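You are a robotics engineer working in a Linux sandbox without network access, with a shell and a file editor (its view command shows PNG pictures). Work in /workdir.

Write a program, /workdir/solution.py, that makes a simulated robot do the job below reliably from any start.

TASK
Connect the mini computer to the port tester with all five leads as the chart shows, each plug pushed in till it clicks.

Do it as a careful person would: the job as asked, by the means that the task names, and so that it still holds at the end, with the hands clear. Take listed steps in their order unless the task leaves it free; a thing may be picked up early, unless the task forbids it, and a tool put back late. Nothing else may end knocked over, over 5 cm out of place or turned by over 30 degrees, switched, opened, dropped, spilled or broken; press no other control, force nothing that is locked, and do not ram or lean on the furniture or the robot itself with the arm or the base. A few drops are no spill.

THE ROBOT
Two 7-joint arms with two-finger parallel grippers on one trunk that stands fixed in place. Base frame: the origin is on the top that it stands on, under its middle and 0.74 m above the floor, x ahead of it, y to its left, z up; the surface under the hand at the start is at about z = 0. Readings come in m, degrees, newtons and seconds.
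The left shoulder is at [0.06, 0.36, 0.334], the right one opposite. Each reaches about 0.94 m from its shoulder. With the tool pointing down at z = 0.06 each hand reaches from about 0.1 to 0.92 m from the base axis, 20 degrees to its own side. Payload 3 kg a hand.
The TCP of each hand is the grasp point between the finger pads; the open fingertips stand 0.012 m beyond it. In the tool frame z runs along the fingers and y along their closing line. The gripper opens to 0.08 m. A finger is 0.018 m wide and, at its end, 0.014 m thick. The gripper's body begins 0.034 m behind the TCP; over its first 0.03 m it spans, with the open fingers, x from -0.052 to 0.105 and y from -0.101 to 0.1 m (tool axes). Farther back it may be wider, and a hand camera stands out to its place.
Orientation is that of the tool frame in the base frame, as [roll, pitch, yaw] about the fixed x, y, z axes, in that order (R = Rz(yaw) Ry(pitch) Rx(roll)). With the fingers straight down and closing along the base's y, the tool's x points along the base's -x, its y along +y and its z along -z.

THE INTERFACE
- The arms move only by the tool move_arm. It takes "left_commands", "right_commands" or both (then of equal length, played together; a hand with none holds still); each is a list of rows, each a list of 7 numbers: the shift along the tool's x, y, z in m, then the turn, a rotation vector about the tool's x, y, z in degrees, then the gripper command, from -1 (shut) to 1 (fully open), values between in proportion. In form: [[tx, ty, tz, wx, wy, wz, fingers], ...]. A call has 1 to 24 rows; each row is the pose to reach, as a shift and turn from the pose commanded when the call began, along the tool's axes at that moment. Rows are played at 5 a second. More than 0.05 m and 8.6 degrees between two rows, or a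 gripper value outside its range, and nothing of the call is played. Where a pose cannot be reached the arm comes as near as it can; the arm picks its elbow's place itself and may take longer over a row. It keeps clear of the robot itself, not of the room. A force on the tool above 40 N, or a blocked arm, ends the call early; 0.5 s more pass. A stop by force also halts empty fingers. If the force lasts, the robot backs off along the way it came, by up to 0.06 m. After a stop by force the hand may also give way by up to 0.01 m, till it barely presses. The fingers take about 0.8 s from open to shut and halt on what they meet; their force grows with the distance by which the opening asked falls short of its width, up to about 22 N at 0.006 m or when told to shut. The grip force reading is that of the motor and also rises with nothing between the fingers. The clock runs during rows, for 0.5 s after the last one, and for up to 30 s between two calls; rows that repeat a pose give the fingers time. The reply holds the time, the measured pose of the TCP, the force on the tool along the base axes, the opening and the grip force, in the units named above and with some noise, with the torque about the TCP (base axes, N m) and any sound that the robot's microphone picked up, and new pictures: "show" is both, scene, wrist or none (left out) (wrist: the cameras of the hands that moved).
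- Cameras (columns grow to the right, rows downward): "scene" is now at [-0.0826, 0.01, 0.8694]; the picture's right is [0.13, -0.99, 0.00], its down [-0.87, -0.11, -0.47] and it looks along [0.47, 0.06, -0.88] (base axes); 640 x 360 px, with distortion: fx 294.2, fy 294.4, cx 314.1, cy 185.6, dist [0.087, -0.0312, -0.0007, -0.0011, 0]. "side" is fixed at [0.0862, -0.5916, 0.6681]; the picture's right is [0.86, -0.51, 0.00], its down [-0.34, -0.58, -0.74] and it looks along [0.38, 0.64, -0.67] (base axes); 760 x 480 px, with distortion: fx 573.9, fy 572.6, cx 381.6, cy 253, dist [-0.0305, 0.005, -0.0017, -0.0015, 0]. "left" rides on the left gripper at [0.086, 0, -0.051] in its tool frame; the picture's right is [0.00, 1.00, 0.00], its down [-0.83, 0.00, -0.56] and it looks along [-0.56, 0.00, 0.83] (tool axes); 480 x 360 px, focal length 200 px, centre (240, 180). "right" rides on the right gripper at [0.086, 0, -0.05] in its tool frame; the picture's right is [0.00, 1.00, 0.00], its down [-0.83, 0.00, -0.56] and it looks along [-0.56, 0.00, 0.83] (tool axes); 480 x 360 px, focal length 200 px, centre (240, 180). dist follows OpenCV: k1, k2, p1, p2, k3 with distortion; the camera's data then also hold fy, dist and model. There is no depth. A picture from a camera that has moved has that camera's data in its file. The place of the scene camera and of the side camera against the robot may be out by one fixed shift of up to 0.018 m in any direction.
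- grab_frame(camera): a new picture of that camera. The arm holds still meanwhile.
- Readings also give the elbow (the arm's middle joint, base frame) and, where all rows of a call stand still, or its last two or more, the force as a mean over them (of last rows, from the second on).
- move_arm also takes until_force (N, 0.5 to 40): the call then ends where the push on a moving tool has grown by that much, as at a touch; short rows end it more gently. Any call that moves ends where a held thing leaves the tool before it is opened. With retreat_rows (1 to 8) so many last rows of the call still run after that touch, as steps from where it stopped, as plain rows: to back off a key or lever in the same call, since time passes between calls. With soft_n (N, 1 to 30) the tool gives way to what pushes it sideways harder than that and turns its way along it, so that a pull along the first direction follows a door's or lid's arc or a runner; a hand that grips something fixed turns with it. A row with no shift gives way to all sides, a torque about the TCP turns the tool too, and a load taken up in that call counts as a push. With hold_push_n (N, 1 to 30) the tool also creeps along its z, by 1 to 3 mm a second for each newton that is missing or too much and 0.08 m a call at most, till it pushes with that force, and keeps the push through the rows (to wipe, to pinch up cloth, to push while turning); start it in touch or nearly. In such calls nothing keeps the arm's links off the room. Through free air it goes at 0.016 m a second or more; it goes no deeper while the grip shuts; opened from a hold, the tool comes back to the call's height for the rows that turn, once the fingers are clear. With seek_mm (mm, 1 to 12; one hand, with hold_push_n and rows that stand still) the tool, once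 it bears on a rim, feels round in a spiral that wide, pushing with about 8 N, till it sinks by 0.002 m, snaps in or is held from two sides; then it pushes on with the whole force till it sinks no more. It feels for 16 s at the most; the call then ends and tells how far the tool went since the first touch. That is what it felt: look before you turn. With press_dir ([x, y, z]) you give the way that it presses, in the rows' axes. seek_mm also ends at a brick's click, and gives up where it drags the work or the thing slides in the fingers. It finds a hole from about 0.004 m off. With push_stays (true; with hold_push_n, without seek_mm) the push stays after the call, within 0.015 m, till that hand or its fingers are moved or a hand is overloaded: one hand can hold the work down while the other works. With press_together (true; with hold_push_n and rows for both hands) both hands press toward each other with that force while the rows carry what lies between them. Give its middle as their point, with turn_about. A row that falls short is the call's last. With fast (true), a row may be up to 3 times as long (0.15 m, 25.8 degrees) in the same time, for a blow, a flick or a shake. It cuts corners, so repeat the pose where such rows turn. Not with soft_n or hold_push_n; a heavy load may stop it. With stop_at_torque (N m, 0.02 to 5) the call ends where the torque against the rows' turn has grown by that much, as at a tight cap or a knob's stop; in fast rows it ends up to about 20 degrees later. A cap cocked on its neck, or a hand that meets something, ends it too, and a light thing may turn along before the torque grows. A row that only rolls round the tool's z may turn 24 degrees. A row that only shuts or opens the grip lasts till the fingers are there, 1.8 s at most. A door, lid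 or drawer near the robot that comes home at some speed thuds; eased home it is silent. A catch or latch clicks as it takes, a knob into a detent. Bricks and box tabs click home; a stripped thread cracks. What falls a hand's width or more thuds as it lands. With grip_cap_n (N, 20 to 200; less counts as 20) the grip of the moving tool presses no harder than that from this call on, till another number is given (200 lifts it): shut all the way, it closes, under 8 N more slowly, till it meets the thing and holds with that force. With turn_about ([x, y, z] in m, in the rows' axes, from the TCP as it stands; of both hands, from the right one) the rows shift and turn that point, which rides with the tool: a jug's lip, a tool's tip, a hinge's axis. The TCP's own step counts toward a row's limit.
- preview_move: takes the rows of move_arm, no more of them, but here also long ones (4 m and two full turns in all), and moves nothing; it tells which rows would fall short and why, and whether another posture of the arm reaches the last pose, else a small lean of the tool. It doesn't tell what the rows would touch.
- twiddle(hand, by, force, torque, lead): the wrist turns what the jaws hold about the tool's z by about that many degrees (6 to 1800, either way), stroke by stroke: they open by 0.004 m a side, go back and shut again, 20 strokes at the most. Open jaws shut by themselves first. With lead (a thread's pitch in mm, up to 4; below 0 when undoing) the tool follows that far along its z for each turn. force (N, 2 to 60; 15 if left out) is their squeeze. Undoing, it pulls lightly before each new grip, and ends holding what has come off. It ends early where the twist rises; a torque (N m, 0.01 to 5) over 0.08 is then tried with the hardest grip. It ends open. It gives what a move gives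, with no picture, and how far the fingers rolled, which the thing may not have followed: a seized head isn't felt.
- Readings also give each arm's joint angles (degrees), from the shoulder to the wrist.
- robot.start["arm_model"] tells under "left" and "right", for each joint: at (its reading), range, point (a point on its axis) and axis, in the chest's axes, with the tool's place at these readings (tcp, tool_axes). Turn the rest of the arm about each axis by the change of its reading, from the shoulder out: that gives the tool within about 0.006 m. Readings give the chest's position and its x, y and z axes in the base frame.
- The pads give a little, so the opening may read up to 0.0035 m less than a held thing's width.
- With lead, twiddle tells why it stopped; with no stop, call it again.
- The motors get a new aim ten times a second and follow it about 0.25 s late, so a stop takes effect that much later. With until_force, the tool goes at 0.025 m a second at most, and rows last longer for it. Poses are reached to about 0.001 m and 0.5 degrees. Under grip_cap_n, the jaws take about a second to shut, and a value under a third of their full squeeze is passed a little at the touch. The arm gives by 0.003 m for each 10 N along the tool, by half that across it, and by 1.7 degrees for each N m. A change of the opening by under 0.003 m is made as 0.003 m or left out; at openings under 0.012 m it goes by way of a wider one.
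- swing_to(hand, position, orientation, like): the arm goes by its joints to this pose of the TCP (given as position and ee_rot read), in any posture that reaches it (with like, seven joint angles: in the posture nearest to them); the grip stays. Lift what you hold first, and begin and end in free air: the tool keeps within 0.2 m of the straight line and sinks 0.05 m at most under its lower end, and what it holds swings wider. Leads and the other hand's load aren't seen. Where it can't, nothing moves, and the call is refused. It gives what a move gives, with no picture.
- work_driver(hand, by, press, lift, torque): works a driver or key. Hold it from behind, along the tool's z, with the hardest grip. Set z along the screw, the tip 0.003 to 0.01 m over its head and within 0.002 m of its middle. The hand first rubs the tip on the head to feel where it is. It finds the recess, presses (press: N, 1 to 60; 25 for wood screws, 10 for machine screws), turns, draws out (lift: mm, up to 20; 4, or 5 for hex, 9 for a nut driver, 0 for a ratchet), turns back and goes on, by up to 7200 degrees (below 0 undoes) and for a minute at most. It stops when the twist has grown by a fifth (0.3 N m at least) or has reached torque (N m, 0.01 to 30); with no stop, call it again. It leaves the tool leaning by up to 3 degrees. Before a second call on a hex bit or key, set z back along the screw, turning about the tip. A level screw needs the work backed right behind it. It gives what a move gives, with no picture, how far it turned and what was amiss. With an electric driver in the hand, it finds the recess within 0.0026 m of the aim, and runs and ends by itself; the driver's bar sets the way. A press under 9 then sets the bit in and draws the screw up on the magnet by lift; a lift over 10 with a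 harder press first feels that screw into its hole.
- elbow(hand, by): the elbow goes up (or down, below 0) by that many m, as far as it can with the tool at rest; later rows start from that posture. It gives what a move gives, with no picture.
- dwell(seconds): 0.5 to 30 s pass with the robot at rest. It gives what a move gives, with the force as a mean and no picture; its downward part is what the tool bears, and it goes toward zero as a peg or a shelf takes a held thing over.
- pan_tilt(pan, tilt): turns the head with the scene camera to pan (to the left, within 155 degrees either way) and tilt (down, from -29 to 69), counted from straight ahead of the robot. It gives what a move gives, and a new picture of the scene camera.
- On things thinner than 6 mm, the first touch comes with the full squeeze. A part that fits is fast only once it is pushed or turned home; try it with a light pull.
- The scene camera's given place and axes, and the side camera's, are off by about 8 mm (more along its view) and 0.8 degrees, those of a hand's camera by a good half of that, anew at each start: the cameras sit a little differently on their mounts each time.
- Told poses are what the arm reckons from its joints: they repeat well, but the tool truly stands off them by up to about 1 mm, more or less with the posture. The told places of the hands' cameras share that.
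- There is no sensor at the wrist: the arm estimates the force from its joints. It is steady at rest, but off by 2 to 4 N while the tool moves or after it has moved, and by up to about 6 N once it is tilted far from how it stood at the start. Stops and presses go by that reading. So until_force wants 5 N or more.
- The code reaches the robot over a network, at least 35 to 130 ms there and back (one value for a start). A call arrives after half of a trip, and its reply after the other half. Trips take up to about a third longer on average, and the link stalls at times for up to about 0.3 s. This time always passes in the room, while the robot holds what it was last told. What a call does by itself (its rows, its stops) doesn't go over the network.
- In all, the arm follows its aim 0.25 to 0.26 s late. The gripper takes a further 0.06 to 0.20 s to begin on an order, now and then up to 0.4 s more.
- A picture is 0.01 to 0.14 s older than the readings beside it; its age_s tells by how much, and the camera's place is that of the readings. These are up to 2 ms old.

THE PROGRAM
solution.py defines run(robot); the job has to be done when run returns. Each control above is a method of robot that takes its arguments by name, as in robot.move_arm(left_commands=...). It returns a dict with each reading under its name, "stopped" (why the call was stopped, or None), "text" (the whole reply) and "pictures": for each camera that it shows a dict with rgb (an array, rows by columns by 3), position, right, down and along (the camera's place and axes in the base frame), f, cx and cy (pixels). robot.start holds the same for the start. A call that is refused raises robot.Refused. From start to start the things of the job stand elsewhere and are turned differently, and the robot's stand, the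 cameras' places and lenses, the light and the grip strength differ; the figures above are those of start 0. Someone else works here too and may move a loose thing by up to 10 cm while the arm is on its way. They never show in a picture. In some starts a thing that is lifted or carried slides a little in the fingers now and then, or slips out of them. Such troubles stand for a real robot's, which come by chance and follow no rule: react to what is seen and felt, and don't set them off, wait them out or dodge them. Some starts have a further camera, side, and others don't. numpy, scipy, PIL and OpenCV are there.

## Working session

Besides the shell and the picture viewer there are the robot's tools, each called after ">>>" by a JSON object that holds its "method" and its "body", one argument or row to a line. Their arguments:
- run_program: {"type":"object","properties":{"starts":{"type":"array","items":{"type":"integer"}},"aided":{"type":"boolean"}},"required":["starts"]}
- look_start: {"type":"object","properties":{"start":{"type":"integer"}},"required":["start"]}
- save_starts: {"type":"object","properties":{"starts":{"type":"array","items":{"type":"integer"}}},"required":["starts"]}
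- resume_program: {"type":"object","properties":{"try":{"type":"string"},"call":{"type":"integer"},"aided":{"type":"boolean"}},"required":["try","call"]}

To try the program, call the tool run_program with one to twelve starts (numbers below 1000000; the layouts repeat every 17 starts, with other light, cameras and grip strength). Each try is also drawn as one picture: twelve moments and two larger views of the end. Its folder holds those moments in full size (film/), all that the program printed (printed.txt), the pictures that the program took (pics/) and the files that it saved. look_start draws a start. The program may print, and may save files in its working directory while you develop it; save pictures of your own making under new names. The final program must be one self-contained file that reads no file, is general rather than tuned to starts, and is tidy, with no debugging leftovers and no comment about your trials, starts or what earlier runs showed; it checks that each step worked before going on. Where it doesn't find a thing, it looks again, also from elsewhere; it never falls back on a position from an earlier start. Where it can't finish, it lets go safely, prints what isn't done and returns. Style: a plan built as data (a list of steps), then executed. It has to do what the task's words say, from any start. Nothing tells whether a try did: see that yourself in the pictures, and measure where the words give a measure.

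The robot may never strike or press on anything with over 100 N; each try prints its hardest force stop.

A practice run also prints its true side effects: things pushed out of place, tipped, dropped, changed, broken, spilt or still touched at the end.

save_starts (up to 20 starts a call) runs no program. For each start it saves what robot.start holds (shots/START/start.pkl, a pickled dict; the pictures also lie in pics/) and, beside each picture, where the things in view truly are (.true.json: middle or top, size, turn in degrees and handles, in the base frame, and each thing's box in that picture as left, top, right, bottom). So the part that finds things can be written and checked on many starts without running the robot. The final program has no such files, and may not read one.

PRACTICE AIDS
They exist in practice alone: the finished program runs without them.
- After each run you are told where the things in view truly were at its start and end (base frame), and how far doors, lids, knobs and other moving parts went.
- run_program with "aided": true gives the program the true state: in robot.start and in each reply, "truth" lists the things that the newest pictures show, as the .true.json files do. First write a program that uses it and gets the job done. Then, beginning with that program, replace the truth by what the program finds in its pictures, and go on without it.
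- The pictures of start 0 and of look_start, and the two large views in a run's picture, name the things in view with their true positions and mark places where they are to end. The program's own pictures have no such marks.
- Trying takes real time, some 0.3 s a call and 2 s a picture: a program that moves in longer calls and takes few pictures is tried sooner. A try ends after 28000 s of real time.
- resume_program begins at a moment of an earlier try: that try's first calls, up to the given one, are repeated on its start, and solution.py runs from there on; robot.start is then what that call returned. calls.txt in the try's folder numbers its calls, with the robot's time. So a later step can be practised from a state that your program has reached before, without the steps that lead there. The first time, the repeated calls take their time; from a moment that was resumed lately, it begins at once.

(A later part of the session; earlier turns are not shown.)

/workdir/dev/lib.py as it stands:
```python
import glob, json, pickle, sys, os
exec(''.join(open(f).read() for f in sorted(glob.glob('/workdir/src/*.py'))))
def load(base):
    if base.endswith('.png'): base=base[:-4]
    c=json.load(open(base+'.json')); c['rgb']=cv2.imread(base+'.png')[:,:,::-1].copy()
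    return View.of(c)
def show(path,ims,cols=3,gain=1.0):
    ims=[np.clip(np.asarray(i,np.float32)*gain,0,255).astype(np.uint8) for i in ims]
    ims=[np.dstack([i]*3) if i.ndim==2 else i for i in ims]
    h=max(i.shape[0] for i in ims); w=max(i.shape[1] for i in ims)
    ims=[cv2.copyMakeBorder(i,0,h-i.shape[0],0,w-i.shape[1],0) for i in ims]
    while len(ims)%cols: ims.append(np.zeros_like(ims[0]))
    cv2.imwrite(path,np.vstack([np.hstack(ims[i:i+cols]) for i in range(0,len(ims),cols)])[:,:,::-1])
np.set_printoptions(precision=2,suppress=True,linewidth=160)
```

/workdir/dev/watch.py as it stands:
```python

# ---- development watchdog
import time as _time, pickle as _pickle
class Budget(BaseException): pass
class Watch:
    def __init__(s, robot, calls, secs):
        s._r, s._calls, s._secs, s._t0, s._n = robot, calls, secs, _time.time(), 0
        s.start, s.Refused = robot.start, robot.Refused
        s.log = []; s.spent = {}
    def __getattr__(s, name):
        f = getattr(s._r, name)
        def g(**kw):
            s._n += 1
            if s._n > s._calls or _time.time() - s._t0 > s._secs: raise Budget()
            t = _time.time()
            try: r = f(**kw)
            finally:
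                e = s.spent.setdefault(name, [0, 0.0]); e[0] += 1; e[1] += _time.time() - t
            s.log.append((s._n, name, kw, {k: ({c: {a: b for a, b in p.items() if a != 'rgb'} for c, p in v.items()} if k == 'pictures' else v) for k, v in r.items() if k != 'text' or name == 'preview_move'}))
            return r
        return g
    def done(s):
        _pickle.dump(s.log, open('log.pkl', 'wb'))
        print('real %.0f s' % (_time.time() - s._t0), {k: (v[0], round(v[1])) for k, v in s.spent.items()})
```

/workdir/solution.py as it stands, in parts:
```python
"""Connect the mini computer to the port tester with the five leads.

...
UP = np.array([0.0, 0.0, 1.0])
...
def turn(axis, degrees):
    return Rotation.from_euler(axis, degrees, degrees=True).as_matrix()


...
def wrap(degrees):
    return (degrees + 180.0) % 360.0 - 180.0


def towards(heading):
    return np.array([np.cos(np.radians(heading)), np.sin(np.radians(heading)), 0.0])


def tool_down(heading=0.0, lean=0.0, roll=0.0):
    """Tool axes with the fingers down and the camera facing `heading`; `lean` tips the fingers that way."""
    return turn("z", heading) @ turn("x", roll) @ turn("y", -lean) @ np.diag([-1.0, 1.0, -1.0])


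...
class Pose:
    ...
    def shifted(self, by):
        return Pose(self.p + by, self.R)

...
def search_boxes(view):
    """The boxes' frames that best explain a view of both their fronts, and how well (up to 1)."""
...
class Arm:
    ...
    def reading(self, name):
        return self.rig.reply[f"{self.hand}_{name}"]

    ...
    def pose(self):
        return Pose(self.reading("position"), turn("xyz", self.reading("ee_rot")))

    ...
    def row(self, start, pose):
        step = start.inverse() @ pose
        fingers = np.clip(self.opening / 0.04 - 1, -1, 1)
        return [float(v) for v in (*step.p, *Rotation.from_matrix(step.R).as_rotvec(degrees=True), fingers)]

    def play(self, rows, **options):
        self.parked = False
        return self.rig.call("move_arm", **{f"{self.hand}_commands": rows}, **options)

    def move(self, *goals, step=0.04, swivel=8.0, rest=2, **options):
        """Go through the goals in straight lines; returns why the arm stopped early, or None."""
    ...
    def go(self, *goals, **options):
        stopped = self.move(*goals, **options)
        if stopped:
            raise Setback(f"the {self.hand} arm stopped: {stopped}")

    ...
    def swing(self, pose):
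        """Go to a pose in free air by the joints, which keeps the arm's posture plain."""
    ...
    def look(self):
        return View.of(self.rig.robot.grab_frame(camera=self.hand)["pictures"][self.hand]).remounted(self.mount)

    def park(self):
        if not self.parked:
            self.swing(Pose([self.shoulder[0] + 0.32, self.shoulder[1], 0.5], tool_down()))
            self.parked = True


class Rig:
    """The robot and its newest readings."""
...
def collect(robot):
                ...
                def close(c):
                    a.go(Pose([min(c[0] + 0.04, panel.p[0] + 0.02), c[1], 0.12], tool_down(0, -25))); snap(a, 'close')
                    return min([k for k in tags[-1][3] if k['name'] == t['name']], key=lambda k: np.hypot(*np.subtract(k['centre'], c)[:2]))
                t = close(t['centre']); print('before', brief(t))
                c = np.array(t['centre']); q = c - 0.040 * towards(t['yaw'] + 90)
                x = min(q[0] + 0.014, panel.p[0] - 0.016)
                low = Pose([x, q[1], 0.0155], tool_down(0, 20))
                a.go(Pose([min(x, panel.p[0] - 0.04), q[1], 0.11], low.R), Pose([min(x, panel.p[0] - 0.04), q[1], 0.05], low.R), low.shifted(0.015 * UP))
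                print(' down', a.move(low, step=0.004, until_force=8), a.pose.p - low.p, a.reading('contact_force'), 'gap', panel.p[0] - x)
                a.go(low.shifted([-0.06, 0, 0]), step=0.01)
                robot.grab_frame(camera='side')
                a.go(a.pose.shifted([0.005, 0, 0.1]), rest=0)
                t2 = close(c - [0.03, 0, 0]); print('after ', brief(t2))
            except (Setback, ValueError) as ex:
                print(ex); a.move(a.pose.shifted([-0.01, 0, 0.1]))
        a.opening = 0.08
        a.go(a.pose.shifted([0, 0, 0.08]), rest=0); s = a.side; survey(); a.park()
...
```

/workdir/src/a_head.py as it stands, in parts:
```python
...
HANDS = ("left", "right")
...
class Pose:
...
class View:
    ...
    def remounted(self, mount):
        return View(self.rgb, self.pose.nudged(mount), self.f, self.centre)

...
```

View /workdir/v/a.png

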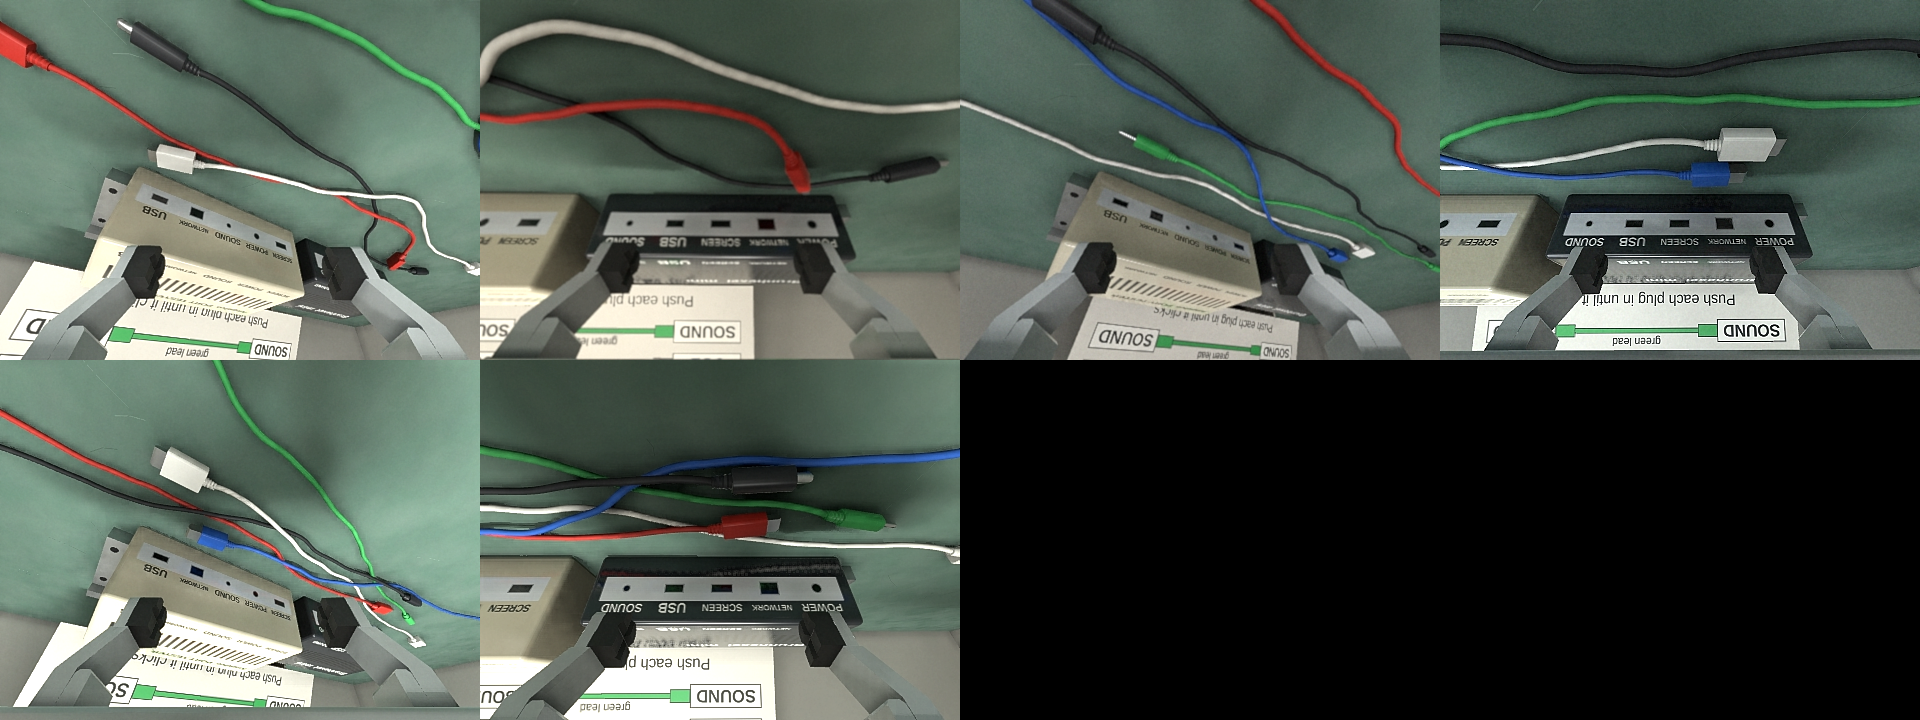

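```bash
cd /workdir; ls runs/006_start17/pics | grep png | tr '\n' ' '; python3 - <<'E'
import pickle
print([t[:3] for t in pickle.load(open('runs/006_start17/info.pkl','rb'))['tags']])
E
head -30 runs/006_start17/calls.txt | cut -c1-150
```

```text
000_left.png 000_right.png 000_scene.png 000_side.png 006_scene.png 009_left.png 012_left.png 014_left.png 016_left.png 019_left.png 021_left.png 025_left.png 027_left.png 032_right.png 035_right.png 037_right.png 039_right.png 042_right.png 044_right.png 048_right.png 050_right.png 055_left.png 060_side.png 064_left.png 066_left.png 071_side.png 075_left.png 078_left.png 081_left.png 086_right.png 094_right.png 097_right.png [(8, 'left', 'acq'), (21, 'left', 'survey'), (23, 'left', 'survey'), (27, 'right', 'acq'), (40, 'right', 'survey'), (42, 'right', 'survey'), (46, 'left', 'close'), (53, 'left', 'close'), (55, 'left', 'close'), (62, 'left', 'close'), (65, 'left', 'survey'), (67, 'left', 'survey'), (71, 'right', 'close'), (78, 'right', 'survey'), (80, 'right', 'survey')]
1 1.2 s move_arm
2 2.5 s swing_to
3 3.9 s move_arm
4 5.5 s swing_to
5 5.5 s grab_frame
6 7.7 s swing_to
7 8.8 s move_arm
8 8.9 s grab_frame
9 14.8 s move_arm
10 14.9 s grab_frame
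11 17.1 s move_arm
12 17.2 s grab_frame
13 19.4 s move_arm
14 19.4 s grab_frame
15 22.2 s move_arm
16 22.3 s grab_frame
17 24.5 s move_arm
18 24.6 s grab_frame
19 25.9 s move_arm
20 28.2 s move_arm
21 28.3 s grab_frame
22 31.5 s move_arm
23 31.6 s grab_frame
24 34.4 s swing_to
25 36.9 s swing_to
26 38.1 s move_arm
27 38.2 s grab_frame
28 41.9 s move_arm
29 42.0 s grab_frame
30 44.2 s move_arm
```

```bash
cd /workdir; cat > dev/t2.py <<'E'
exec(open('/workdir/dev/lib.py').read())
def picfiles(d):
    """call number -> picture file"""
    L=pickle.load(open(d+'/log.pkl','rb'))
    files=[f for f in sorted(glob.glob(d+'/pics/*.png'),key=lambda f:int(f.split('/')[-1].split('_')[0])) if not f.split('/')[-1].startswith('000')]
    calls=[n for n,name,kw,r in L if r.get('pictures')]
    assert len(calls)==len(files),(len(calls),len(files))
    return dict(zip(calls,files))
def runviews(d):
    info=pickle.load(open(d+'/info.pkl','rb')); out=[]; F=picfiles(d)
    for n,h,tag,truth in info['tags']:
        out.append((tag,h,load(F[n]).remounted(info['cal'][h][0]),truth))
    info['boxes']={h:{n:Pose(*b) for n,b in info['cal'][h][1].items()} for h in HANDS}
    return info,out
E
python3 - <<'E'
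exec(open('/workdir/dev/t2.py').read())
ims=[]
for s in (17,25,31,19):
    info,vs=runviews('/workdir/runs/006_start%d'%s)
    ims+=[v.rgb for t,h,v,_ in vs if t=='survey'][:2]+[v.rgb for t,h,v,_ in vs if t=='survey'][-2:]
show('/workdir/v/a.png',ims,4,1.3)
E
```

```text
(no output)
```

View /workdir/v/a.png

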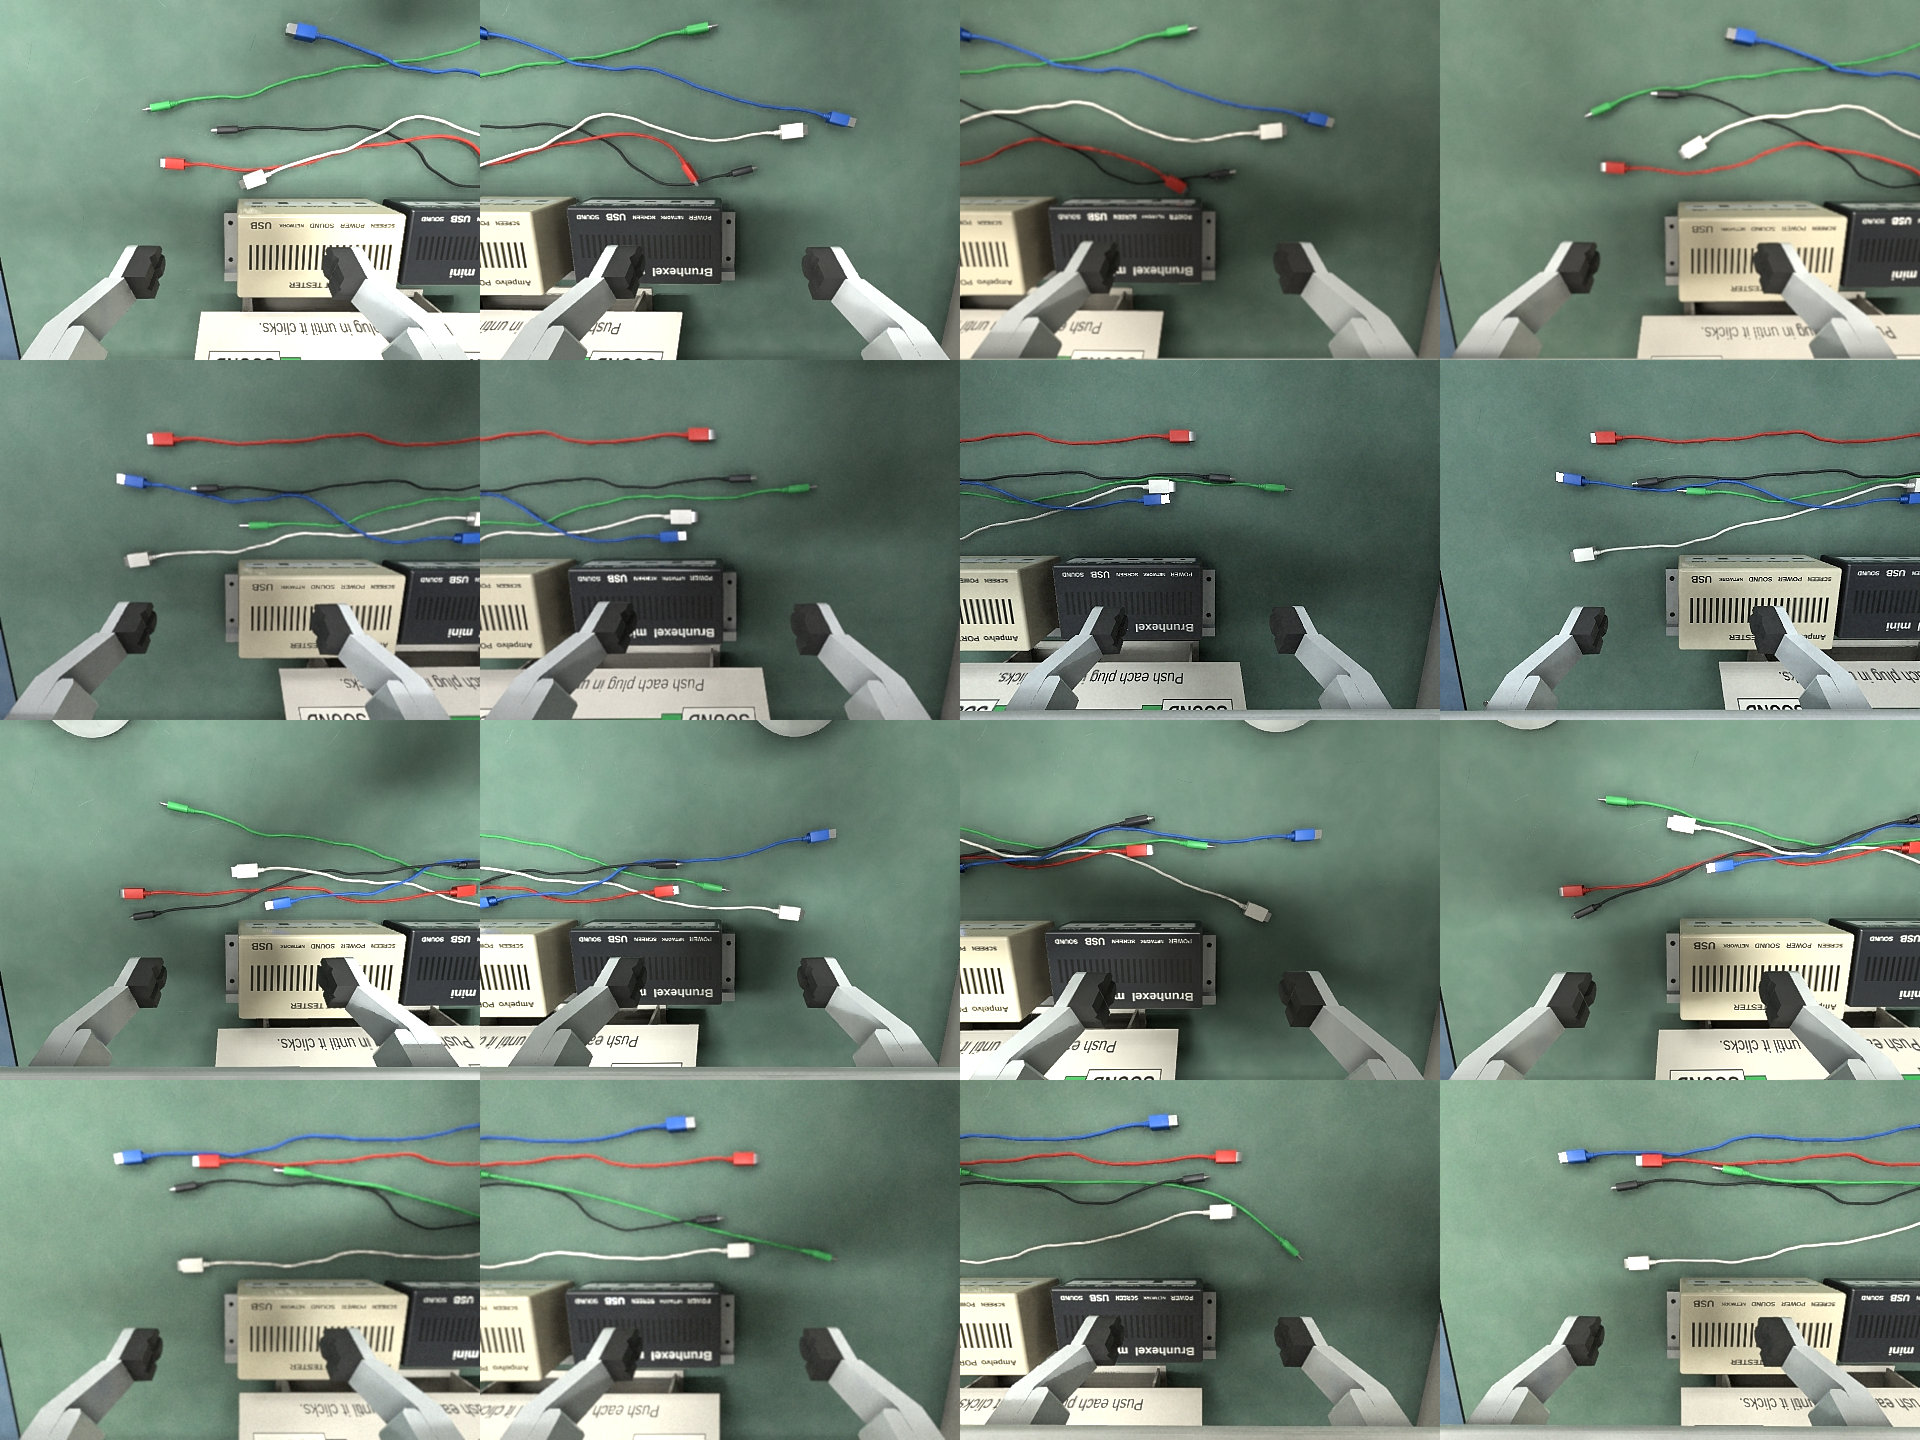

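```bash
cd /workdir; cat > dev/x_slide.py <<'E'

def collect(robot):
    rig = Rig(robot); A = rig.arms
    def plugs(cam='scene'):
        return [t for t in robot.grab_frame(camera=cam)['truth'] if 'plug' in t['name']]
    def brief(t): return '%s %s h%d t%d %s' % (t['name'], t['centre'], wrap(t['yaw'] + 90), t['tilt'], t['foot_top_z'])
    for a in A.values():
        a.go(Pose([min(a.pose.p[0], 0.5), a.pose.p[1], a.pose.p[2] + 0.08], tool_down()), rest=0); a.park()
    truth = plugs()
    a = A['left']; a.swing(Pose([0.30, 0.03, 0.17], tool_down())); a.go(a.pose)
    boxes, score = search_boxes(a.look()); a.park()
    face = boxes['tester'].p[0]; mid = (boxes['computer'].p[1] + boxes['tester'].p[1]) / 2
    count = 0
    for a in A.values():
        mine = [t for t in truth if 0 < -a.side * (t['centre'][1] - mid) and -a.side * t['centre'][1] < 0.3 and t['centre'][0] > 0.19]
        mine.sort(key=lambda t: -t['centre'][0])
        a.opening = 0.0
        a.swing(Pose([face - 0.06, mid - 0.15 * a.side, 0.2], tool_down(0, 10)))
        ty = boxes['tester'].p[1]
        for lean in (0, 10):
            a.go(Pose([face - 0.07, ty, 0.12], tool_down(0, lean)), Pose([face - 0.06, ty, 0.03], tool_down(0, lean)))
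            r = a.move(Pose([face + 0.01, ty, 0.03], tool_down(0, lean)), step=0.004, until_force=6)
            print(a.hand, 'lean', lean, 'touch at', round(face - a.pose.p[0], 4), bool(r))
            a.go(a.pose.shifted([-0.03, 0, 0]), a.pose.shifted([-0.03, 0, 0.08]), rest=0)
        for t in mine[:4]:
            try:
                def close(c):
                    a.go(Pose([min(c[0], face - 0.04), c[1], 0.11], tool_down(0, 10)))
                    return min([k for k in plugs(a.hand) if k['name'] == t['name']], key=lambda k: np.hypot(*np.subtract(k['centre'], c)[:2]))
                t = close(t['centre']); print('before', brief(t))
                c = np.array(t['centre']); ax = towards(t['yaw'] + 90); q = c - 0.005 * ax
                near = face - c[0] < 0.11 and abs(c[1] - mid) < 0.24
                lean = 10 if face - c[0] < 0.04 else 0
                R = tool_down(0, lean); tip = R @ [0.009 * (lean > 0), 0, 0.012]
                top = Pose([q[0] - tip[0], q[1], t['foot_top_z'][1] - tip[2]], R)
                a.go(top.shifted([-0.01, 0, 0.03]), top.shifted(0.004 * UP))
                r = a.move(top.shifted(-0.006 * UP), step=0.002, until_force=5); start = a.pose
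                print(' down', bool(r), (a.pose.p - top.p).round(4), a.reading('contact_force'))
                count += 1
                shift, spin = (0.07 * np.array([0, -a.side, 0.0]), 0) if near or count % 2 else (np.array([-0.03, 0, 0]), 40 * a.side)
                rows = [a.row(start, Pose(start.p + shift * k, turn('z', spin * k) @ start.R)) for k in np.r_[0, 0, np.linspace(0, 1, 13)[1:], 1]]
                r = a.play(rows, hold_push_n=7)
                print(' slide', shift, spin, 'lean', lean, r['stopped'], (a.pose.p - start.p).round(4), a.reading('contact_force'))
                a.go(a.pose.shifted([-0.003, 0, 0.03]), rest=0)
                t2 = close(c + shift); print('after ', brief(t2), 'moved', (np.array(t2['centre']) - c).round(3))
            except (Setback, ValueError) as ex:
                print(ex); a.move(a.pose.shifted([-0.01, 0, 0.1]))
        a.opening = 0.08
        a.go(Pose([face - 0.07, a.pose.p[1], 0.2], tool_down()), rest=0); a.park()

def run(robot):
    w = Watch(robot, 260, 900)
    try: collect(w)
    except Budget: print('BUDGET')
    finally: w.done()
E
cat src/*.py dev/watch.py dev/x_slide.py > solution.py; python3 -c "import ast;ast.parse(open('solution.py').read())"
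```

```text
(no output)
```

>>> {"method": "run_program", "body": {
  "starts": [34,42,48,41,36],
  "aided": true
}}

```text
start 34: the program ran to its end; ended at 126 s after 83 calls; force stops 3, the hardest at 88 N; side effects: none; picture: runs/007_start34/film.png
truly, at the start (base frame, m): black lead middle [0.362, 0.062, 0.004]; black plug middle [0.394, 0.296, 0.007], turned 14.0 degrees; black plug middle [0.334, -0.181, 0.006], turned -177.0 degrees; blue lead middle [0.265, 0.176, 0.003]; blue plug middle [0.322, 0.432, 0.007], turned -13.0 degrees; blue plug middle [0.207, -0.078, 0.007], turned 169.0 degrees; white lead middle [0.347, 0.109, 0.004]; white plug middle [0.337, 0.365, 0.006], turned 6.0 degrees; white plug middle [0.407, -0.141, 0.007], turned -160.0 degrees; red lead middle [0.369, -0.009, 0.005]; red plug middle [0.401, 0.218, 0.009], turned -57.0 degrees; red plug middle [0.382, -0.259, 0.005], turned 176.0 degrees; green lead middle [0.255, -0.02, 0.002]; green plug middle [0.204, 0.236, 0.005], turned 10.0 degrees; green plug middle [0.303, -0.277, 0.005], turned -169.0 degrees; port tester middle [0.491, -0.062, 0.039], turned -90.0 degrees
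truly, at the end (base frame, m): black lead middle [0.359, 0.081, 0.006]; black plug middle [0.386, 0.324, 0.006], turned 16.0 degrees; black plug middle [0.328, -0.167, 0.006], turned -3.0 degrees; blue lead middle [0.265, 0.177, 0.003]; blue plug middle [0.322, 0.432, 0.007], turned -13.0 degrees; blue plug middle [0.207, -0.078, 0.007], turned 169.0 degrees; white lead middle [0.335, 0.092, 0.004]; white plug middle [0.364, 0.341, 0.006], turned -18.0 degrees; white plug middle [0.409, -0.148, 0.006], turned -157.0 degrees; red lead middle [0.37, 0.016, 0.005]; red plug middle [0.382, 0.224, 0.018], turned -66.0 degrees; red plug middle [0.367, -0.234, 0.005], turned 174.0 degrees; green lead middle [0.253, -0.02, 0.002]; green plug middle [0.204, 0.237, 0.005], turned 10.0 degrees; green plug middle [0.295, -0.278, 0.005], turned -169.0 degrees
1  0.0002 -0.0001] [0.6, 0.5, 0.9]
 slide [ 0.   -0.07  0.  ] 0 lean 10 None [ 0.0024 -0.07   -0.0126] [0.4, 1.9, 1.4]
after  white plug [0.407, -0.141, 0.007] h-70 t88 [0.0, 0.015] moved [0. 0. 0.]
before red plug [0.382, -0.259, 0.005] h-94 t90 [0.0, 0.009]
 down True [ 0.0001 -0.0001  0.0002] [-0.3, 0.7, 1.1]
 slide [-0.03  0.    0.  ] 40 lean 0 None [-0.0282 -0.001   0.0001] [4.9, 1.9, 7.0]
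after  red plug [0.368, -0.258, 0.005] h-97 t90 [0.0, 0.009] moved [-0.014  0.001  0.   ]
before black plug [0.334, -0.181, 0.006] h-87 t90 [0.0, 0.011]
 down True [ 0.0002 -0.0002  0.0003] [0.2, 1.1, 1.7]
 slide [ 0.   -0.07  0.  ] 0 lean 0 stopped in row 6 (left hand): the force on the tool passed its limit at 40 N (the readings are from after the stop); the commanded pose is now the measured one [-0.0001 -0.0133  0.0001] [0.0, 1.7, 1.9]
after  black plug [0.334, -0.182, 0.006] h-86 t90 [0.0, 0.011] moved [ 0.    -0.001  0.   ]
before green plug [0.303, -0.277, 0.005] h-79 t90 [0.0, 0.01]
 down True [ 0.0004 -0.0004  0.0006] [0.0, 1.0, 0.9]
 slide [-0.03  0.    0.  ] 40 lean 0 None [-0.031   0.0001 -0.005 ] [1.5, 1.3, 1.4]
after  green plug [0.295, -0.278, 0.005] h-78 t90 [0.0, 0.01] moved [-0.008 -0.001  0.   ]
right lean 0 touch at 0.0602 True
right lean 10 touch at 0.0194 True
before red plug [0.4, 0.219, 0.008] h30 t90 [0.0, 0.017]
 down True [-0.0005  0.0012 -0.0007] [-0.3, -0.4, 1.0]
 slide [0.   0.07 0.  ] 0 lean 0 stopped in row 15 (right hand): the force on the tool passed its limit at 88 N (the readings are from after the stop); the commanded pose is now the measured one [ 0.0003  0.0695 -0.0101] [0.9, 0.5, 2.5]
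after  red plug [0.382, 0.224, 0.018] h26 t180 [0.0, 0.037] moved [-0.018  0.005  0.01 ]
before black plug [0.389, 0.324, 0.006] h107 t90 [0.0, 0.012]
 down True [ 0.     -0.     -0.0007] [1.0, -0.4, 1.7]
 slide [-0.03  0.    0.  ] -40 lean 0 None [-0.0283  0.0007 -0.0001] [5.0, -0.4, 6.1]
after  black plug [0.386, 0.324, 0.006] h106 t90 [0.0, 0.011] moved [-0.003  0.     0.   ]
before green plug [0.204, 0.236, 0.005] h100 t90 [0.0, 0.01]
 down True [0.0002 0.0004 0.0003] [0.6, 0.0, 2.2]
 slide [0.   0.07 0.  ] 0 lean 0 stopped in row 6 (right hand): the force on the tool passed its limit at 40 N (the readings are from after the stop); the commanded pose is now the measured one [-0.0006  0.0117  0.    ] [0.7, -2.5, 2.2]
the right arm stopped: the pose is out of reach
real 196 s {'move_arm': (60, 162), 'swing_to': (8, 17), 'grab_frame': (15, 15)}

start 42: the program ran to its end; ended at 120 s after 82 calls; force stops 3, the hardest at 40 N; side effects: none; picture: runs/007_start42/film.png
truly, at the start (base frame, m): black lead middle [0.326, 0.04, 0.002]; black plug middle [0.32, 0.292, 0.006], turned 1.0 degrees; black plug middle [0.329, -0.211, 0.006], turned -179.0 degrees; blue lead middle [0.365, -0.061, 0.003]; blue plug middle [0.402, 0.191, 0.007], turned 3.0 degrees; blue plug middle [0.319, -0.314, 0.007], turned 170.0 degrees; white lead middle [0.403, -0.055, 0.002]; white plug middle [0.373, 0.207, 0.006], turned 0.0 degrees; white plug middle [0.435, -0.316, 0.006], turned -172.0 degrees; red lead middle [0.263, -0.018, 0.002]; red plug middle [0.261, 0.235, 0.005], turned 0.0 degrees; red plug middle [0.264, -0.27, 0.005], turned -180.0 degrees; green lead middle [0.357, 0.118, 0.002]; green plug middle [0.333, 0.378, 0.005], turned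 6.0 degrees; green plug middle [0.383, -0.14, 0.005], turned -179.0 degrees; wiring chart middle [0.656, 0.106, 0.158], turned -90.0 degrees
truly, at the end (base frame, m): black lead middle [0.315, 0.04, 0.002]; black plug middle [0.304, 0.291, 0.006], turned -2.0 degrees; black plug middle [0.316, -0.211, 0.006], turned -175.0 degrees; blue lead middle [0.365, -0.06, 0.004]; blue plug middle [0.402, 0.193, 0.007], turned 2.0 degrees; blue plug middle [0.319, -0.315, 0.007], turned 170.0 degrees; white lead middle [0.403, -0.055, 0.002]; white plug middle [0.374, 0.207, 0.006], turned 1.0 degrees; white plug middle [0.435, -0.316, 0.006], turned -172.0 degrees; red lead middle [0.263, -0.03, 0.002]; red plug middle [0.261, 0.223, 0.004], turned -1.0 degrees; red plug middle [0.263, -0.283, 0.005], turned -180.0 degrees; green lead middle [0.358, 0.112, 0.002]; green plug middle [0.334, 0.373, 0.005], turned 3.0 degrees; green plug middle [0.383, -0.148, 0.005], turned -174.0 degrees
002 -0.0008  0.0005] [-0.7, -0.9, 2.3]
 slide [ 0.   -0.07  0.  ] 0 lean 0 None [ 0.0002 -0.0695 -0.01  ] [-2.7, 3.2, 8.3]
after  green plug [0.383, -0.148, 0.005] h-84 t90 [0.0, 0.01] moved [ 0.    -0.008  0.   ]
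before black plug [0.329, -0.211, 0.006] h-89 t90 [0.0, 0.011]
 down True [-0.0007  0.      0.0003] [0.3, -0.3, 2.2]
 slide [-0.03  0.    0.  ] 40 lean 0 None [-0.0295 -0.0007  0.0002] [0.7, -1.8, 5.8]
after  black plug [0.317, -0.211, 0.006] h-84 t90 [0.0, 0.011] moved [-0.012  0.     0.   ]
before red plug [0.264, -0.27, 0.005] h-90 t90 [0.0, 0.009]
 down True [ 0.0004 -0.0005  0.0006] [-0.7, -0.5, 2.4]
 slide [ 0.   -0.07  0.  ] 0 lean 0 None [-0.0006 -0.0418 -0.002 ] [-2.1, -0.8, 1.0]
the left arm stopped: the pose is out of reach
right lean 0 touch at 0.0492 True
right lean 10 touch at 0.0083 True
before blue plug [0.402, 0.191, 0.007] h93 t90 [0.0, 0.013]
 down True [0.0001 0.0001 0.0001] [-1.7, 0.3, 1.7]
 slide [0.   0.07 0.  ] 0 lean 10 stopped in row 6 (right hand): the force on the tool passed its limit at 40 N (the readings are from after the stop); the commanded pose is now the measured one [ 0.001   0.0094 -0.0003] [-3.2, 1.6, 2.6]
after  blue plug [0.402, 0.192, 0.007] h92 t90 [0.0, 0.013] moved [0.    0.001 0.   ]
before white plug [0.373, 0.207, 0.006] h90 t90 [0.0, 0.011]
 down True [0.0005 0.0003 0.0002] [-3.6, 1.5, 2.8]
 slide [0.   0.07 0.  ] 0 lean 0 stopped in row 4 (right hand): the force on the tool passed its limit at 40 N (the readings are from after the stop); the commanded pose is now the measured one [-0.0001  0.0018 -0.0001] [-3.8, 2.3, 1.3]
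after  white plug [0.374, 0.207, 0.006] h91 t90 [0.0, 0.011] moved [0.001 0.    0.   ]
before black plug [0.32, 0.292, 0.006] h91 t90 [0.0, 0.011]
 down True [-0.0004  0.0002  0.0001] [-4.7, -0.8, 2.0]
 slide [-0.03  0.    0.  ] -40 lean 0 None [-0.0277  0.0008 -0.0001] [0.3, 2.1, 6.5]
after  black plug [0.304, 0.291, 0.006] h88 t90 [0.0, 0.011] moved [-0.016 -0.001  0.   ]
before red plug [0.261, 0.222, 0.005] h89 t90 [0.0, 0.009]
 down True [-0.0005  0.0005  0.0001] [-3.1, 2.3, 0.4]
 slide [0.   0.07 0.  ] 0 lean 0 stopped in row 5 (right hand): the force on the tool passed its limit at 40 N (the readings are from after the stop); the commanded pose is now the measured one [0.0007 0.0032 0.0001] [-3.5, 1.1, 1.0]
after  red plug [0.261, 0.223, 0.004] h89 t90 [0.0, 0.009] moved [ 0.     0.001 -0.001]
real 144 s {'move_arm': (59, 111), 'swing_to': (8, 17), 'grab_frame': (15, 14)}

start 48: the program ran to its end; ended at 106 s after 74 calls; force stops 5, the hardest at 40 N; side effects: none; picture: runs/007_start48/film.png
truly, at the start (base frame, m): black lead middle [0.331, -0.063, 0.004]; black plug middle [0.303, 0.186, 0.008], turned 1.0 degrees; black plug middle [0.378, -0.31, 0.006], turned -171.0 degrees; blue lead middle [0.311, 0.151, 0.004]; blue plug middle [0.262, 0.407, 0.007], turned 10.0 degrees; blue plug middle [0.36, -0.104, 0.007], turned -171.0 degrees; white lead middle [0.341, 0.108, 0.003]; white plug middle [0.376, 0.369, 0.006], turned -7.0 degrees; white plug middle [0.311, -0.153, 0.006], turned -177.0 degrees; red lead middle [0.346, -0.07, 0.003]; red plug middle [0.341, 0.181, 0.005], turned 6.0 degrees; red plug middle [0.344, -0.322, 0.005], turned 180.0 degrees; green lead middle [0.281, 0.001, 0.002]; green plug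 middle [0.338, 0.255, 0.005], turned -12.0 degrees; green plug middle [0.221, -0.253, 0.005], turned 167.0 degrees; wiring chart middle [0.602, 0.019, 0.158], turned -90.0 degrees
truly, at the end (base frame, m): black lead middle [0.331, -0.062, 0.004]; black plug middle [0.305, 0.188, 0.006], turned -1.0 degrees; black plug middle [0.378, -0.309, 0.006], turned -171.0 degrees; blue lead middle [0.311, 0.151, 0.004]; blue plug middle [0.262, 0.407, 0.007], turned 10.0 degrees; blue plug middle [0.36, -0.105, 0.007], turned -170.0 degrees; white lead middle [0.342, 0.108, 0.003]; white plug middle [0.376, 0.369, 0.006], turned -8.0 degrees; white plug middle [0.311, -0.154, 0.006], turned -179.0 degrees; red lead middle [0.345, -0.069, 0.003]; red plug middle [0.343, 0.183, 0.005], turned 2.0 degrees; red plug middle [0.344, -0.322, 0.005], turned -180.0 degrees; green lead middle [0.284, 0.016, 0.002]; green plug middle [0.338, 0.271, 0.005], turned -12.0 degrees; green plug middle [0.225, -0.239, 0.005], turned 168.0 degrees
 lean 0 touch at 0.0467 True
left lean 10 touch at 0.0054 True
before blue plug [0.36, -0.104, 0.007] h-81 t89 [0.0, 0.013]
 down True [ 0.0003 -0.0003  0.0018] [0.9, -0.6, 1.4]
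 slide [ 0.   -0.07  0.  ] 0 lean 10 stopped in row 7 (left hand): the force on the tool passed its limit at 40 N (the readings are from after the stop); the commanded pose is now the measured one [-0.0004 -0.0157 -0.0001] [-1.8, -0.2, 2.7]
after  blue plug [0.36, -0.104, 0.007] h-81 t89 [0.0, 0.013] moved [0. 0. 0.]
before white plug [0.311, -0.153, 0.006] h-87 t90 [0.0, 0.011]
 down True [-0.0007 -0.0001  0.0003] [-0.6, -1.0, 2.4]
 slide [ 0.   -0.07  0.  ] 0 lean 0 stopped in row 5 (left hand): the force on the tool passed its limit at 40 N (the readings are from after the stop); the commanded pose is now the measured one [ 0.     -0.0058 -0.0002] [-0.4, 0.2, 1.3]
after  white plug [0.311, -0.154, 0.006] h-88 t90 [0.0, 0.011] moved [ 0.    -0.001  0.   ]
before green plug [0.221, -0.253, 0.005] h-103 t90 [0.0, 0.01]
 down True [ 0.0002 -0.0006  0.0002] [-0.6, -1.0, 3.4]
 slide [ 0.   -0.07  0.  ] 0 lean 0 None [ 0.0001 -0.0092  0.    ] [1.0, 4.5, 8.6]
the left arm stopped: the pose is out of reach
right lean 0 touch at 0.0462 True
right lean 10 touch at 0.0053 True
before red plug [0.341, 0.181, 0.005] h96 t87 [0.0, 0.01]
 down True [ 0.0009  0.0003 -0.0007] [-0.9, 1.2, 1.4]
 slide [0.   0.07 0.  ] 0 lean 10 stopped in row 4 (right hand): the force on the tool passed its limit at 40 N (the readings are from after the stop); the commanded pose is now the measured one [ 0.0001  0.003  -0.0004] [-1.7, 1.0, 1.8]
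after  red plug [0.343, 0.183, 0.005] h92 t87 [0.0, 0.01] moved [0.002 0.002 0.   ]
before green plug [0.338, 0.255, 0.005] h78 t90 [0.0, 0.01]
 down True [0.0002 0.0008 0.0001] [-1.5, 0.6, -1.0]
 slide [0.   0.07 0.  ] 0 lean 0 None [ 0.0001  0.0682 -0.0099] [0.2, -5.2, 7.7]
after  green plug [0.338, 0.271, 0.005] h78 t90 [0.0, 0.01] moved [0.    0.016 0.   ]
before black plug [0.303, 0.186, 0.008] h90 t88 [0.0, 0.016]
 down True [-0.0002 -0.0004 -0.0013] [0.2, -0.1, 0.1]
 slide [0.   0.07 0.  ] 0 lean 0 stopped in row 5 (right hand): the force on the tool passed its limit at 40 N (the readings are from after the stop); the commanded pose is now the measured one [ 0.0006  0.0073 -0.0011] [-0.5, 1.6, 1.9]
after  black plug [0.305, 0.188, 0.006] h89 t86 [-0.001, 0.013] moved [ 0.002  0.002 -0.002]
real 127 s {'move_arm': (53, 95), 'swing_to': (8, 17), 'grab_frame': (13, 13)}

start 41: the program ran to its end; ended at 99 s after 66 calls; force stops 3, the hardest at 40 N; side effects: none; picture: runs/007_start41/film.png
truly, at the start (base frame, m): black lead middle [0.335, -0.044, 0.002]; black plug middle [0.322, 0.208, 0.006], turned 3.0 degrees; black plug middle [0.346, -0.295, 0.006], turned -177.0 degrees; blue lead middle [0.232, -0.027, 0.002]; blue plug middle [0.182, 0.228, 0.007], turned 11.0 degrees; blue plug middle [0.279, -0.282, 0.007], turned -176.0 degrees; white lead middle [0.391, 0.065, 0.003]; white plug middle [0.381, 0.325, 0.006], turned 4.0 degrees; white plug middle [0.405, -0.196, 0.006], turned -177.0 degrees; red lead middle [0.369, 0.146, 0.003]; red plug middle [0.324, 0.395, 0.005], turned 10.0 degrees; red plug middle [0.414, -0.102, 0.005], turned -171.0 degrees; green lead middle [0.255, 0.068, 0.003]; green plug middle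 [0.274, 0.328, 0.005], turned -3.0 degrees; green plug middle [0.224, -0.191, 0.005], turned 172.0 degrees; wiring chart middle [0.664, 0.049, 0.158], turned -89.0 degrees
truly, at the end (base frame, m): black lead middle [0.335, -0.043, 0.002]; black plug middle [0.322, 0.208, 0.006], turned 3.0 degrees; black plug middle [0.346, -0.295, 0.006], turned -177.0 degrees; blue lead middle [0.229, -0.028, 0.002]; blue plug middle [0.182, 0.228, 0.007], turned 11.0 degrees; blue plug middle [0.269, -0.284, 0.007], turned -170.0 degrees; white lead middle [0.383, 0.063, 0.003]; white plug middle [0.381, 0.325, 0.006], turned 4.0 degrees; white plug middle [0.388, -0.199, 0.006], turned -171.0 degrees; red lead middle [0.369, 0.146, 0.002]; red plug middle [0.324, 0.395, 0.005], turned 10.0 degrees; red plug middle [0.414, -0.102, 0.005], turned -171.0 degrees; green lead middle [0.255, 0.068, 0.003]; green plug middle [0.274, 0.328, 0.005], turned -3.0 degrees; green plug middle [0.224, -0.191, 0.005], turned 173.0 degrees
left lean 0 touch at 0.0474 True
left lean 10 touch at 0.0062 True
before red plug [0.414, -0.102, 0.005] h-81 t87 [0.0, 0.01]
 down True [0.0002 0.0005 0.0051] [0.8, 0.7, 2.1]
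 slide [ 0.   -0.07  0.  ] 0 lean 10 stopped in row 8 (left hand): the force on the tool passed its limit at 40 N (the readings are from after the stop); the commanded pose is now the measured one [-0.0005 -0.0267 -0.0002] [0.2, 1.4, 0.8]
after  red plug [0.414, -0.102, 0.005] h-81 t88 [0.0, 0.01] moved [0. 0. 0.]
before white plug [0.405, -0.196, 0.006] h-87 t90 [0.0, 0.011]
 down True [ 0.0001 -0.0007 -0.0001] [0.7, 0.0, 0.7]
 slide [-0.03  0.    0.  ] 40 lean 10 None [-0.0268  0.0001  0.0001] [5.3, 3.5, 8.3]
after  white plug [0.388, -0.199, 0.006] h-81 t90 [0.0, 0.011] moved [-0.017 -0.003  0.   ]
before black plug [0.346, -0.295, 0.006] h-87 t90 [0.0, 0.011]
 down True [-0.0003 -0.0012  0.0001] [1.1, 1.1, 0.2]
 slide [ 0.   -0.07  0.  ] 0 lean 0 stopped in row 5 (left hand): the force on the tool passed its limit at 40 N (the readings are from after the stop); the commanded pose is now the measured one [ 0.0005 -0.007   0.    ] [0.7, 2.1, 1.1]
after  black plug [0.346, -0.296, 0.006] h-87 t90 [0.0, 0.011] moved [ 0.    -0.001  0.   ]
before blue plug [0.279, -0.282, 0.007] h-86 t90 [0.0, 0.013]
 down True [-0.0002  0.0001  0.0002] [0.0, 0.3, 1.4]
 slide [-0.03  0.    0.  ] 40 lean 0 None [-0.0195 -0.0008 -0.0001] [5.4, 0.7, 7.1]
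the left arm stopped: the pose is out of reach
right lean 0 touch at 0.0473 True
right lean 10 touch at 0.0063 True
before black plug [0.322, 0.208, 0.006] h93 t90 [0.0, 0.011]
 down True [0.0004 0.0005 0.    ] [0.1, -0.6, -1.8]
 slide [0.   0.07 0.  ] 0 lean 0 stopped in row 5 (right hand): the force on the tool passed its limit at 40 N (the readings are from after the stop); the commanded pose is now the measured one [0.0002 0.0037 0.    ] [0.6, -1.9, -1.8]
after  black plug [0.322, 0.208, 0.006] h93 t90 [0.0, 0.011] moved [0. 0. 0.]
real 116 s {'move_arm': (47, 85), 'swing_to': (8, 18), 'grab_frame': (11, 11)}

start 36: the program ran to its end; ended at 104 s after 67 calls; force stops 3, the hardest at 40 N; side effects: none; picture: runs/007_start36/film.png
truly, at the start (base frame, m): black lead middle [0.318, -0.094, 0.003]; black plug middle [0.344, 0.147, 0.007], turned 7.0 degrees; black plug middle [0.302, -0.34, 0.006], turned -170.0 degrees; blue lead middle [0.241, -0.151, 0.002]; blue plug middle [0.219, 0.11, 0.007], turned 5.0 degrees; blue plug middle [0.263, -0.412, 0.007], turned -174.0 degrees; white lead middle [0.402, -0.07, 0.002]; white plug middle [0.389, 0.193, 0.006], turned 3.0 degrees; white plug middle [0.413, -0.334, 0.006], turned -177.0 degrees; red lead middle [0.265, -0.054, 0.002]; red plug middle [0.262, 0.199, 0.005], turned 0.0 degrees; red plug middle [0.267, -0.306, 0.005], turned -180.0 degrees; green lead middle [0.336, 0.064, 0.005]; green plug middle [0.399, 0.318, 0.005], turned -63.0 degrees; green plug middle [0.28, -0.191, 0.005], turned -116.0 degrees; wiring chart middle [0.661, -0.05, 0.158], turned -90.0 degrees
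truly, at the end (base frame, m): black lead middle [0.315, -0.093, 0.003]; black plug middle [0.344, 0.152, 0.006], turned 2.0 degrees; black plug middle [0.302, -0.34, 0.006], turned -171.0 degrees; blue lead middle [0.241, -0.151, 0.002]; blue plug middle [0.218, 0.109, 0.007], turned 5.0 degrees; blue plug middle [0.263, -0.412, 0.007], turned -174.0 degrees; white lead middle [0.401, -0.07, 0.002]; white plug middle [0.385, 0.192, 0.006], turned -2.0 degrees; white plug middle [0.413, -0.334, 0.006], turned -177.0 degrees; red lead middle [0.26, -0.061, 0.002]; red plug middle [0.248, 0.191, 0.005], turned -3.0 degrees; red plug middle [0.267, -0.314, 0.005], turned -178.0 degrees; green lead middle [0.337, 0.056, 0.006]; green plug middle [0.396, 0.311, 0.005], turned -75.0 degrees; green plug middle [0.281, -0.199, 0.005], turned 78.0 degrees
left lean 0 touch at 0.0538 True
left lean 10 touch at 0.0127 True
before green plug [0.28, -0.191, 0.005] h-26 t90 [0.0, 0.01]
 down True [-0.0001 -0.0006  0.0003] [-0.7, 1.4, 1.3]
 slide [ 0.   -0.07  0.  ] 0 lean 0 None [-0.0002 -0.0694 -0.0068] [-0.5, 2.8, 5.2]
after  green plug [0.281, -0.199, 0.005] h168 t88 [0.0, 0.011] moved [ 0.001 -0.008  0.   ]
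right lean 0 touch at 0.0534 True
right lean 10 touch at 0.0123 True
before white plug [0.389, 0.193, 0.006] h93 t90 [0.0, 0.011]
 down True [-0.0002 -0.0003  0.0007] [1.0, 1.1, 2.4]
 slide [-0.03  0.    0.  ] -40 lean 0 stopped in row 9 (right hand): the force on the tool passed its limit at 40 N (the readings are from after the stop); the commanded pose is now the measured one [-0.0108  0.0001 -0.0001] [-0.3, 0.0, 0.9]
after  white plug [0.385, 0.192, 0.006] h88 t90 [0.0, 0.011] moved [-0.004 -0.001  0.   ]
before black plug [0.345, 0.149, 0.007] h95 t87 [-0.001, 0.015]
 down True [-0.0001 -0.0001 -0.0032] [-0.9, -1.6, 0.6]
 slide [0.   0.07 0.  ] 0 lean 0 stopped in row 5 (right hand): the force on the tool passed its limit at 40 N (the readings are from after the stop); the commanded pose is now the measured one [0.0004 0.0041 0.0007] [0.9, -1.5, -1.9]
after  black plug [0.344, 0.152, 0.006] h92 t87 [0.0, 0.012] moved [-0.001  0.003 -0.001]
before red plug [0.262, 0.191, 0.005] h90 t90 [0.0, 0.009]
 down True [0.     0.     0.0005] [0.3, -0.7, 0.9]
 slide [-0.03  0.    0.  ] -40 lean 0 None [-0.0294  0.0006 -0.0001] [0.6, -1.2, 10.2]
after  red plug [0.248, 0.191, 0.005] h87 t90 [0.0, 0.009] moved [-0.014  0.     0.   ]
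before blue plug [0.219, 0.11, 0.007] h95 t90 [0.0, 0.013]
 down True [-0.      0.0001  0.0005] [-1.5, -1.8, 0.6]
 slide [0.   0.07 0.  ] 0 lean 0 stopped in row 5 (right hand): the force on the tool passed its limit at 40 N (the readings are from after the stop); the commanded pose is now the measured one [-0.0001  0.0039 -0.0001] [0.7, 0.6, 1.5]
after  blue plug [0.218, 0.109, 0.007] h95 t90 [0.0, 0.013] moved [-0.001 -0.001  0.   ]
real 123 s {'move_arm': (47, 93), 'swing_to': (8, 16), 'grab_frame': (12, 12)}
```

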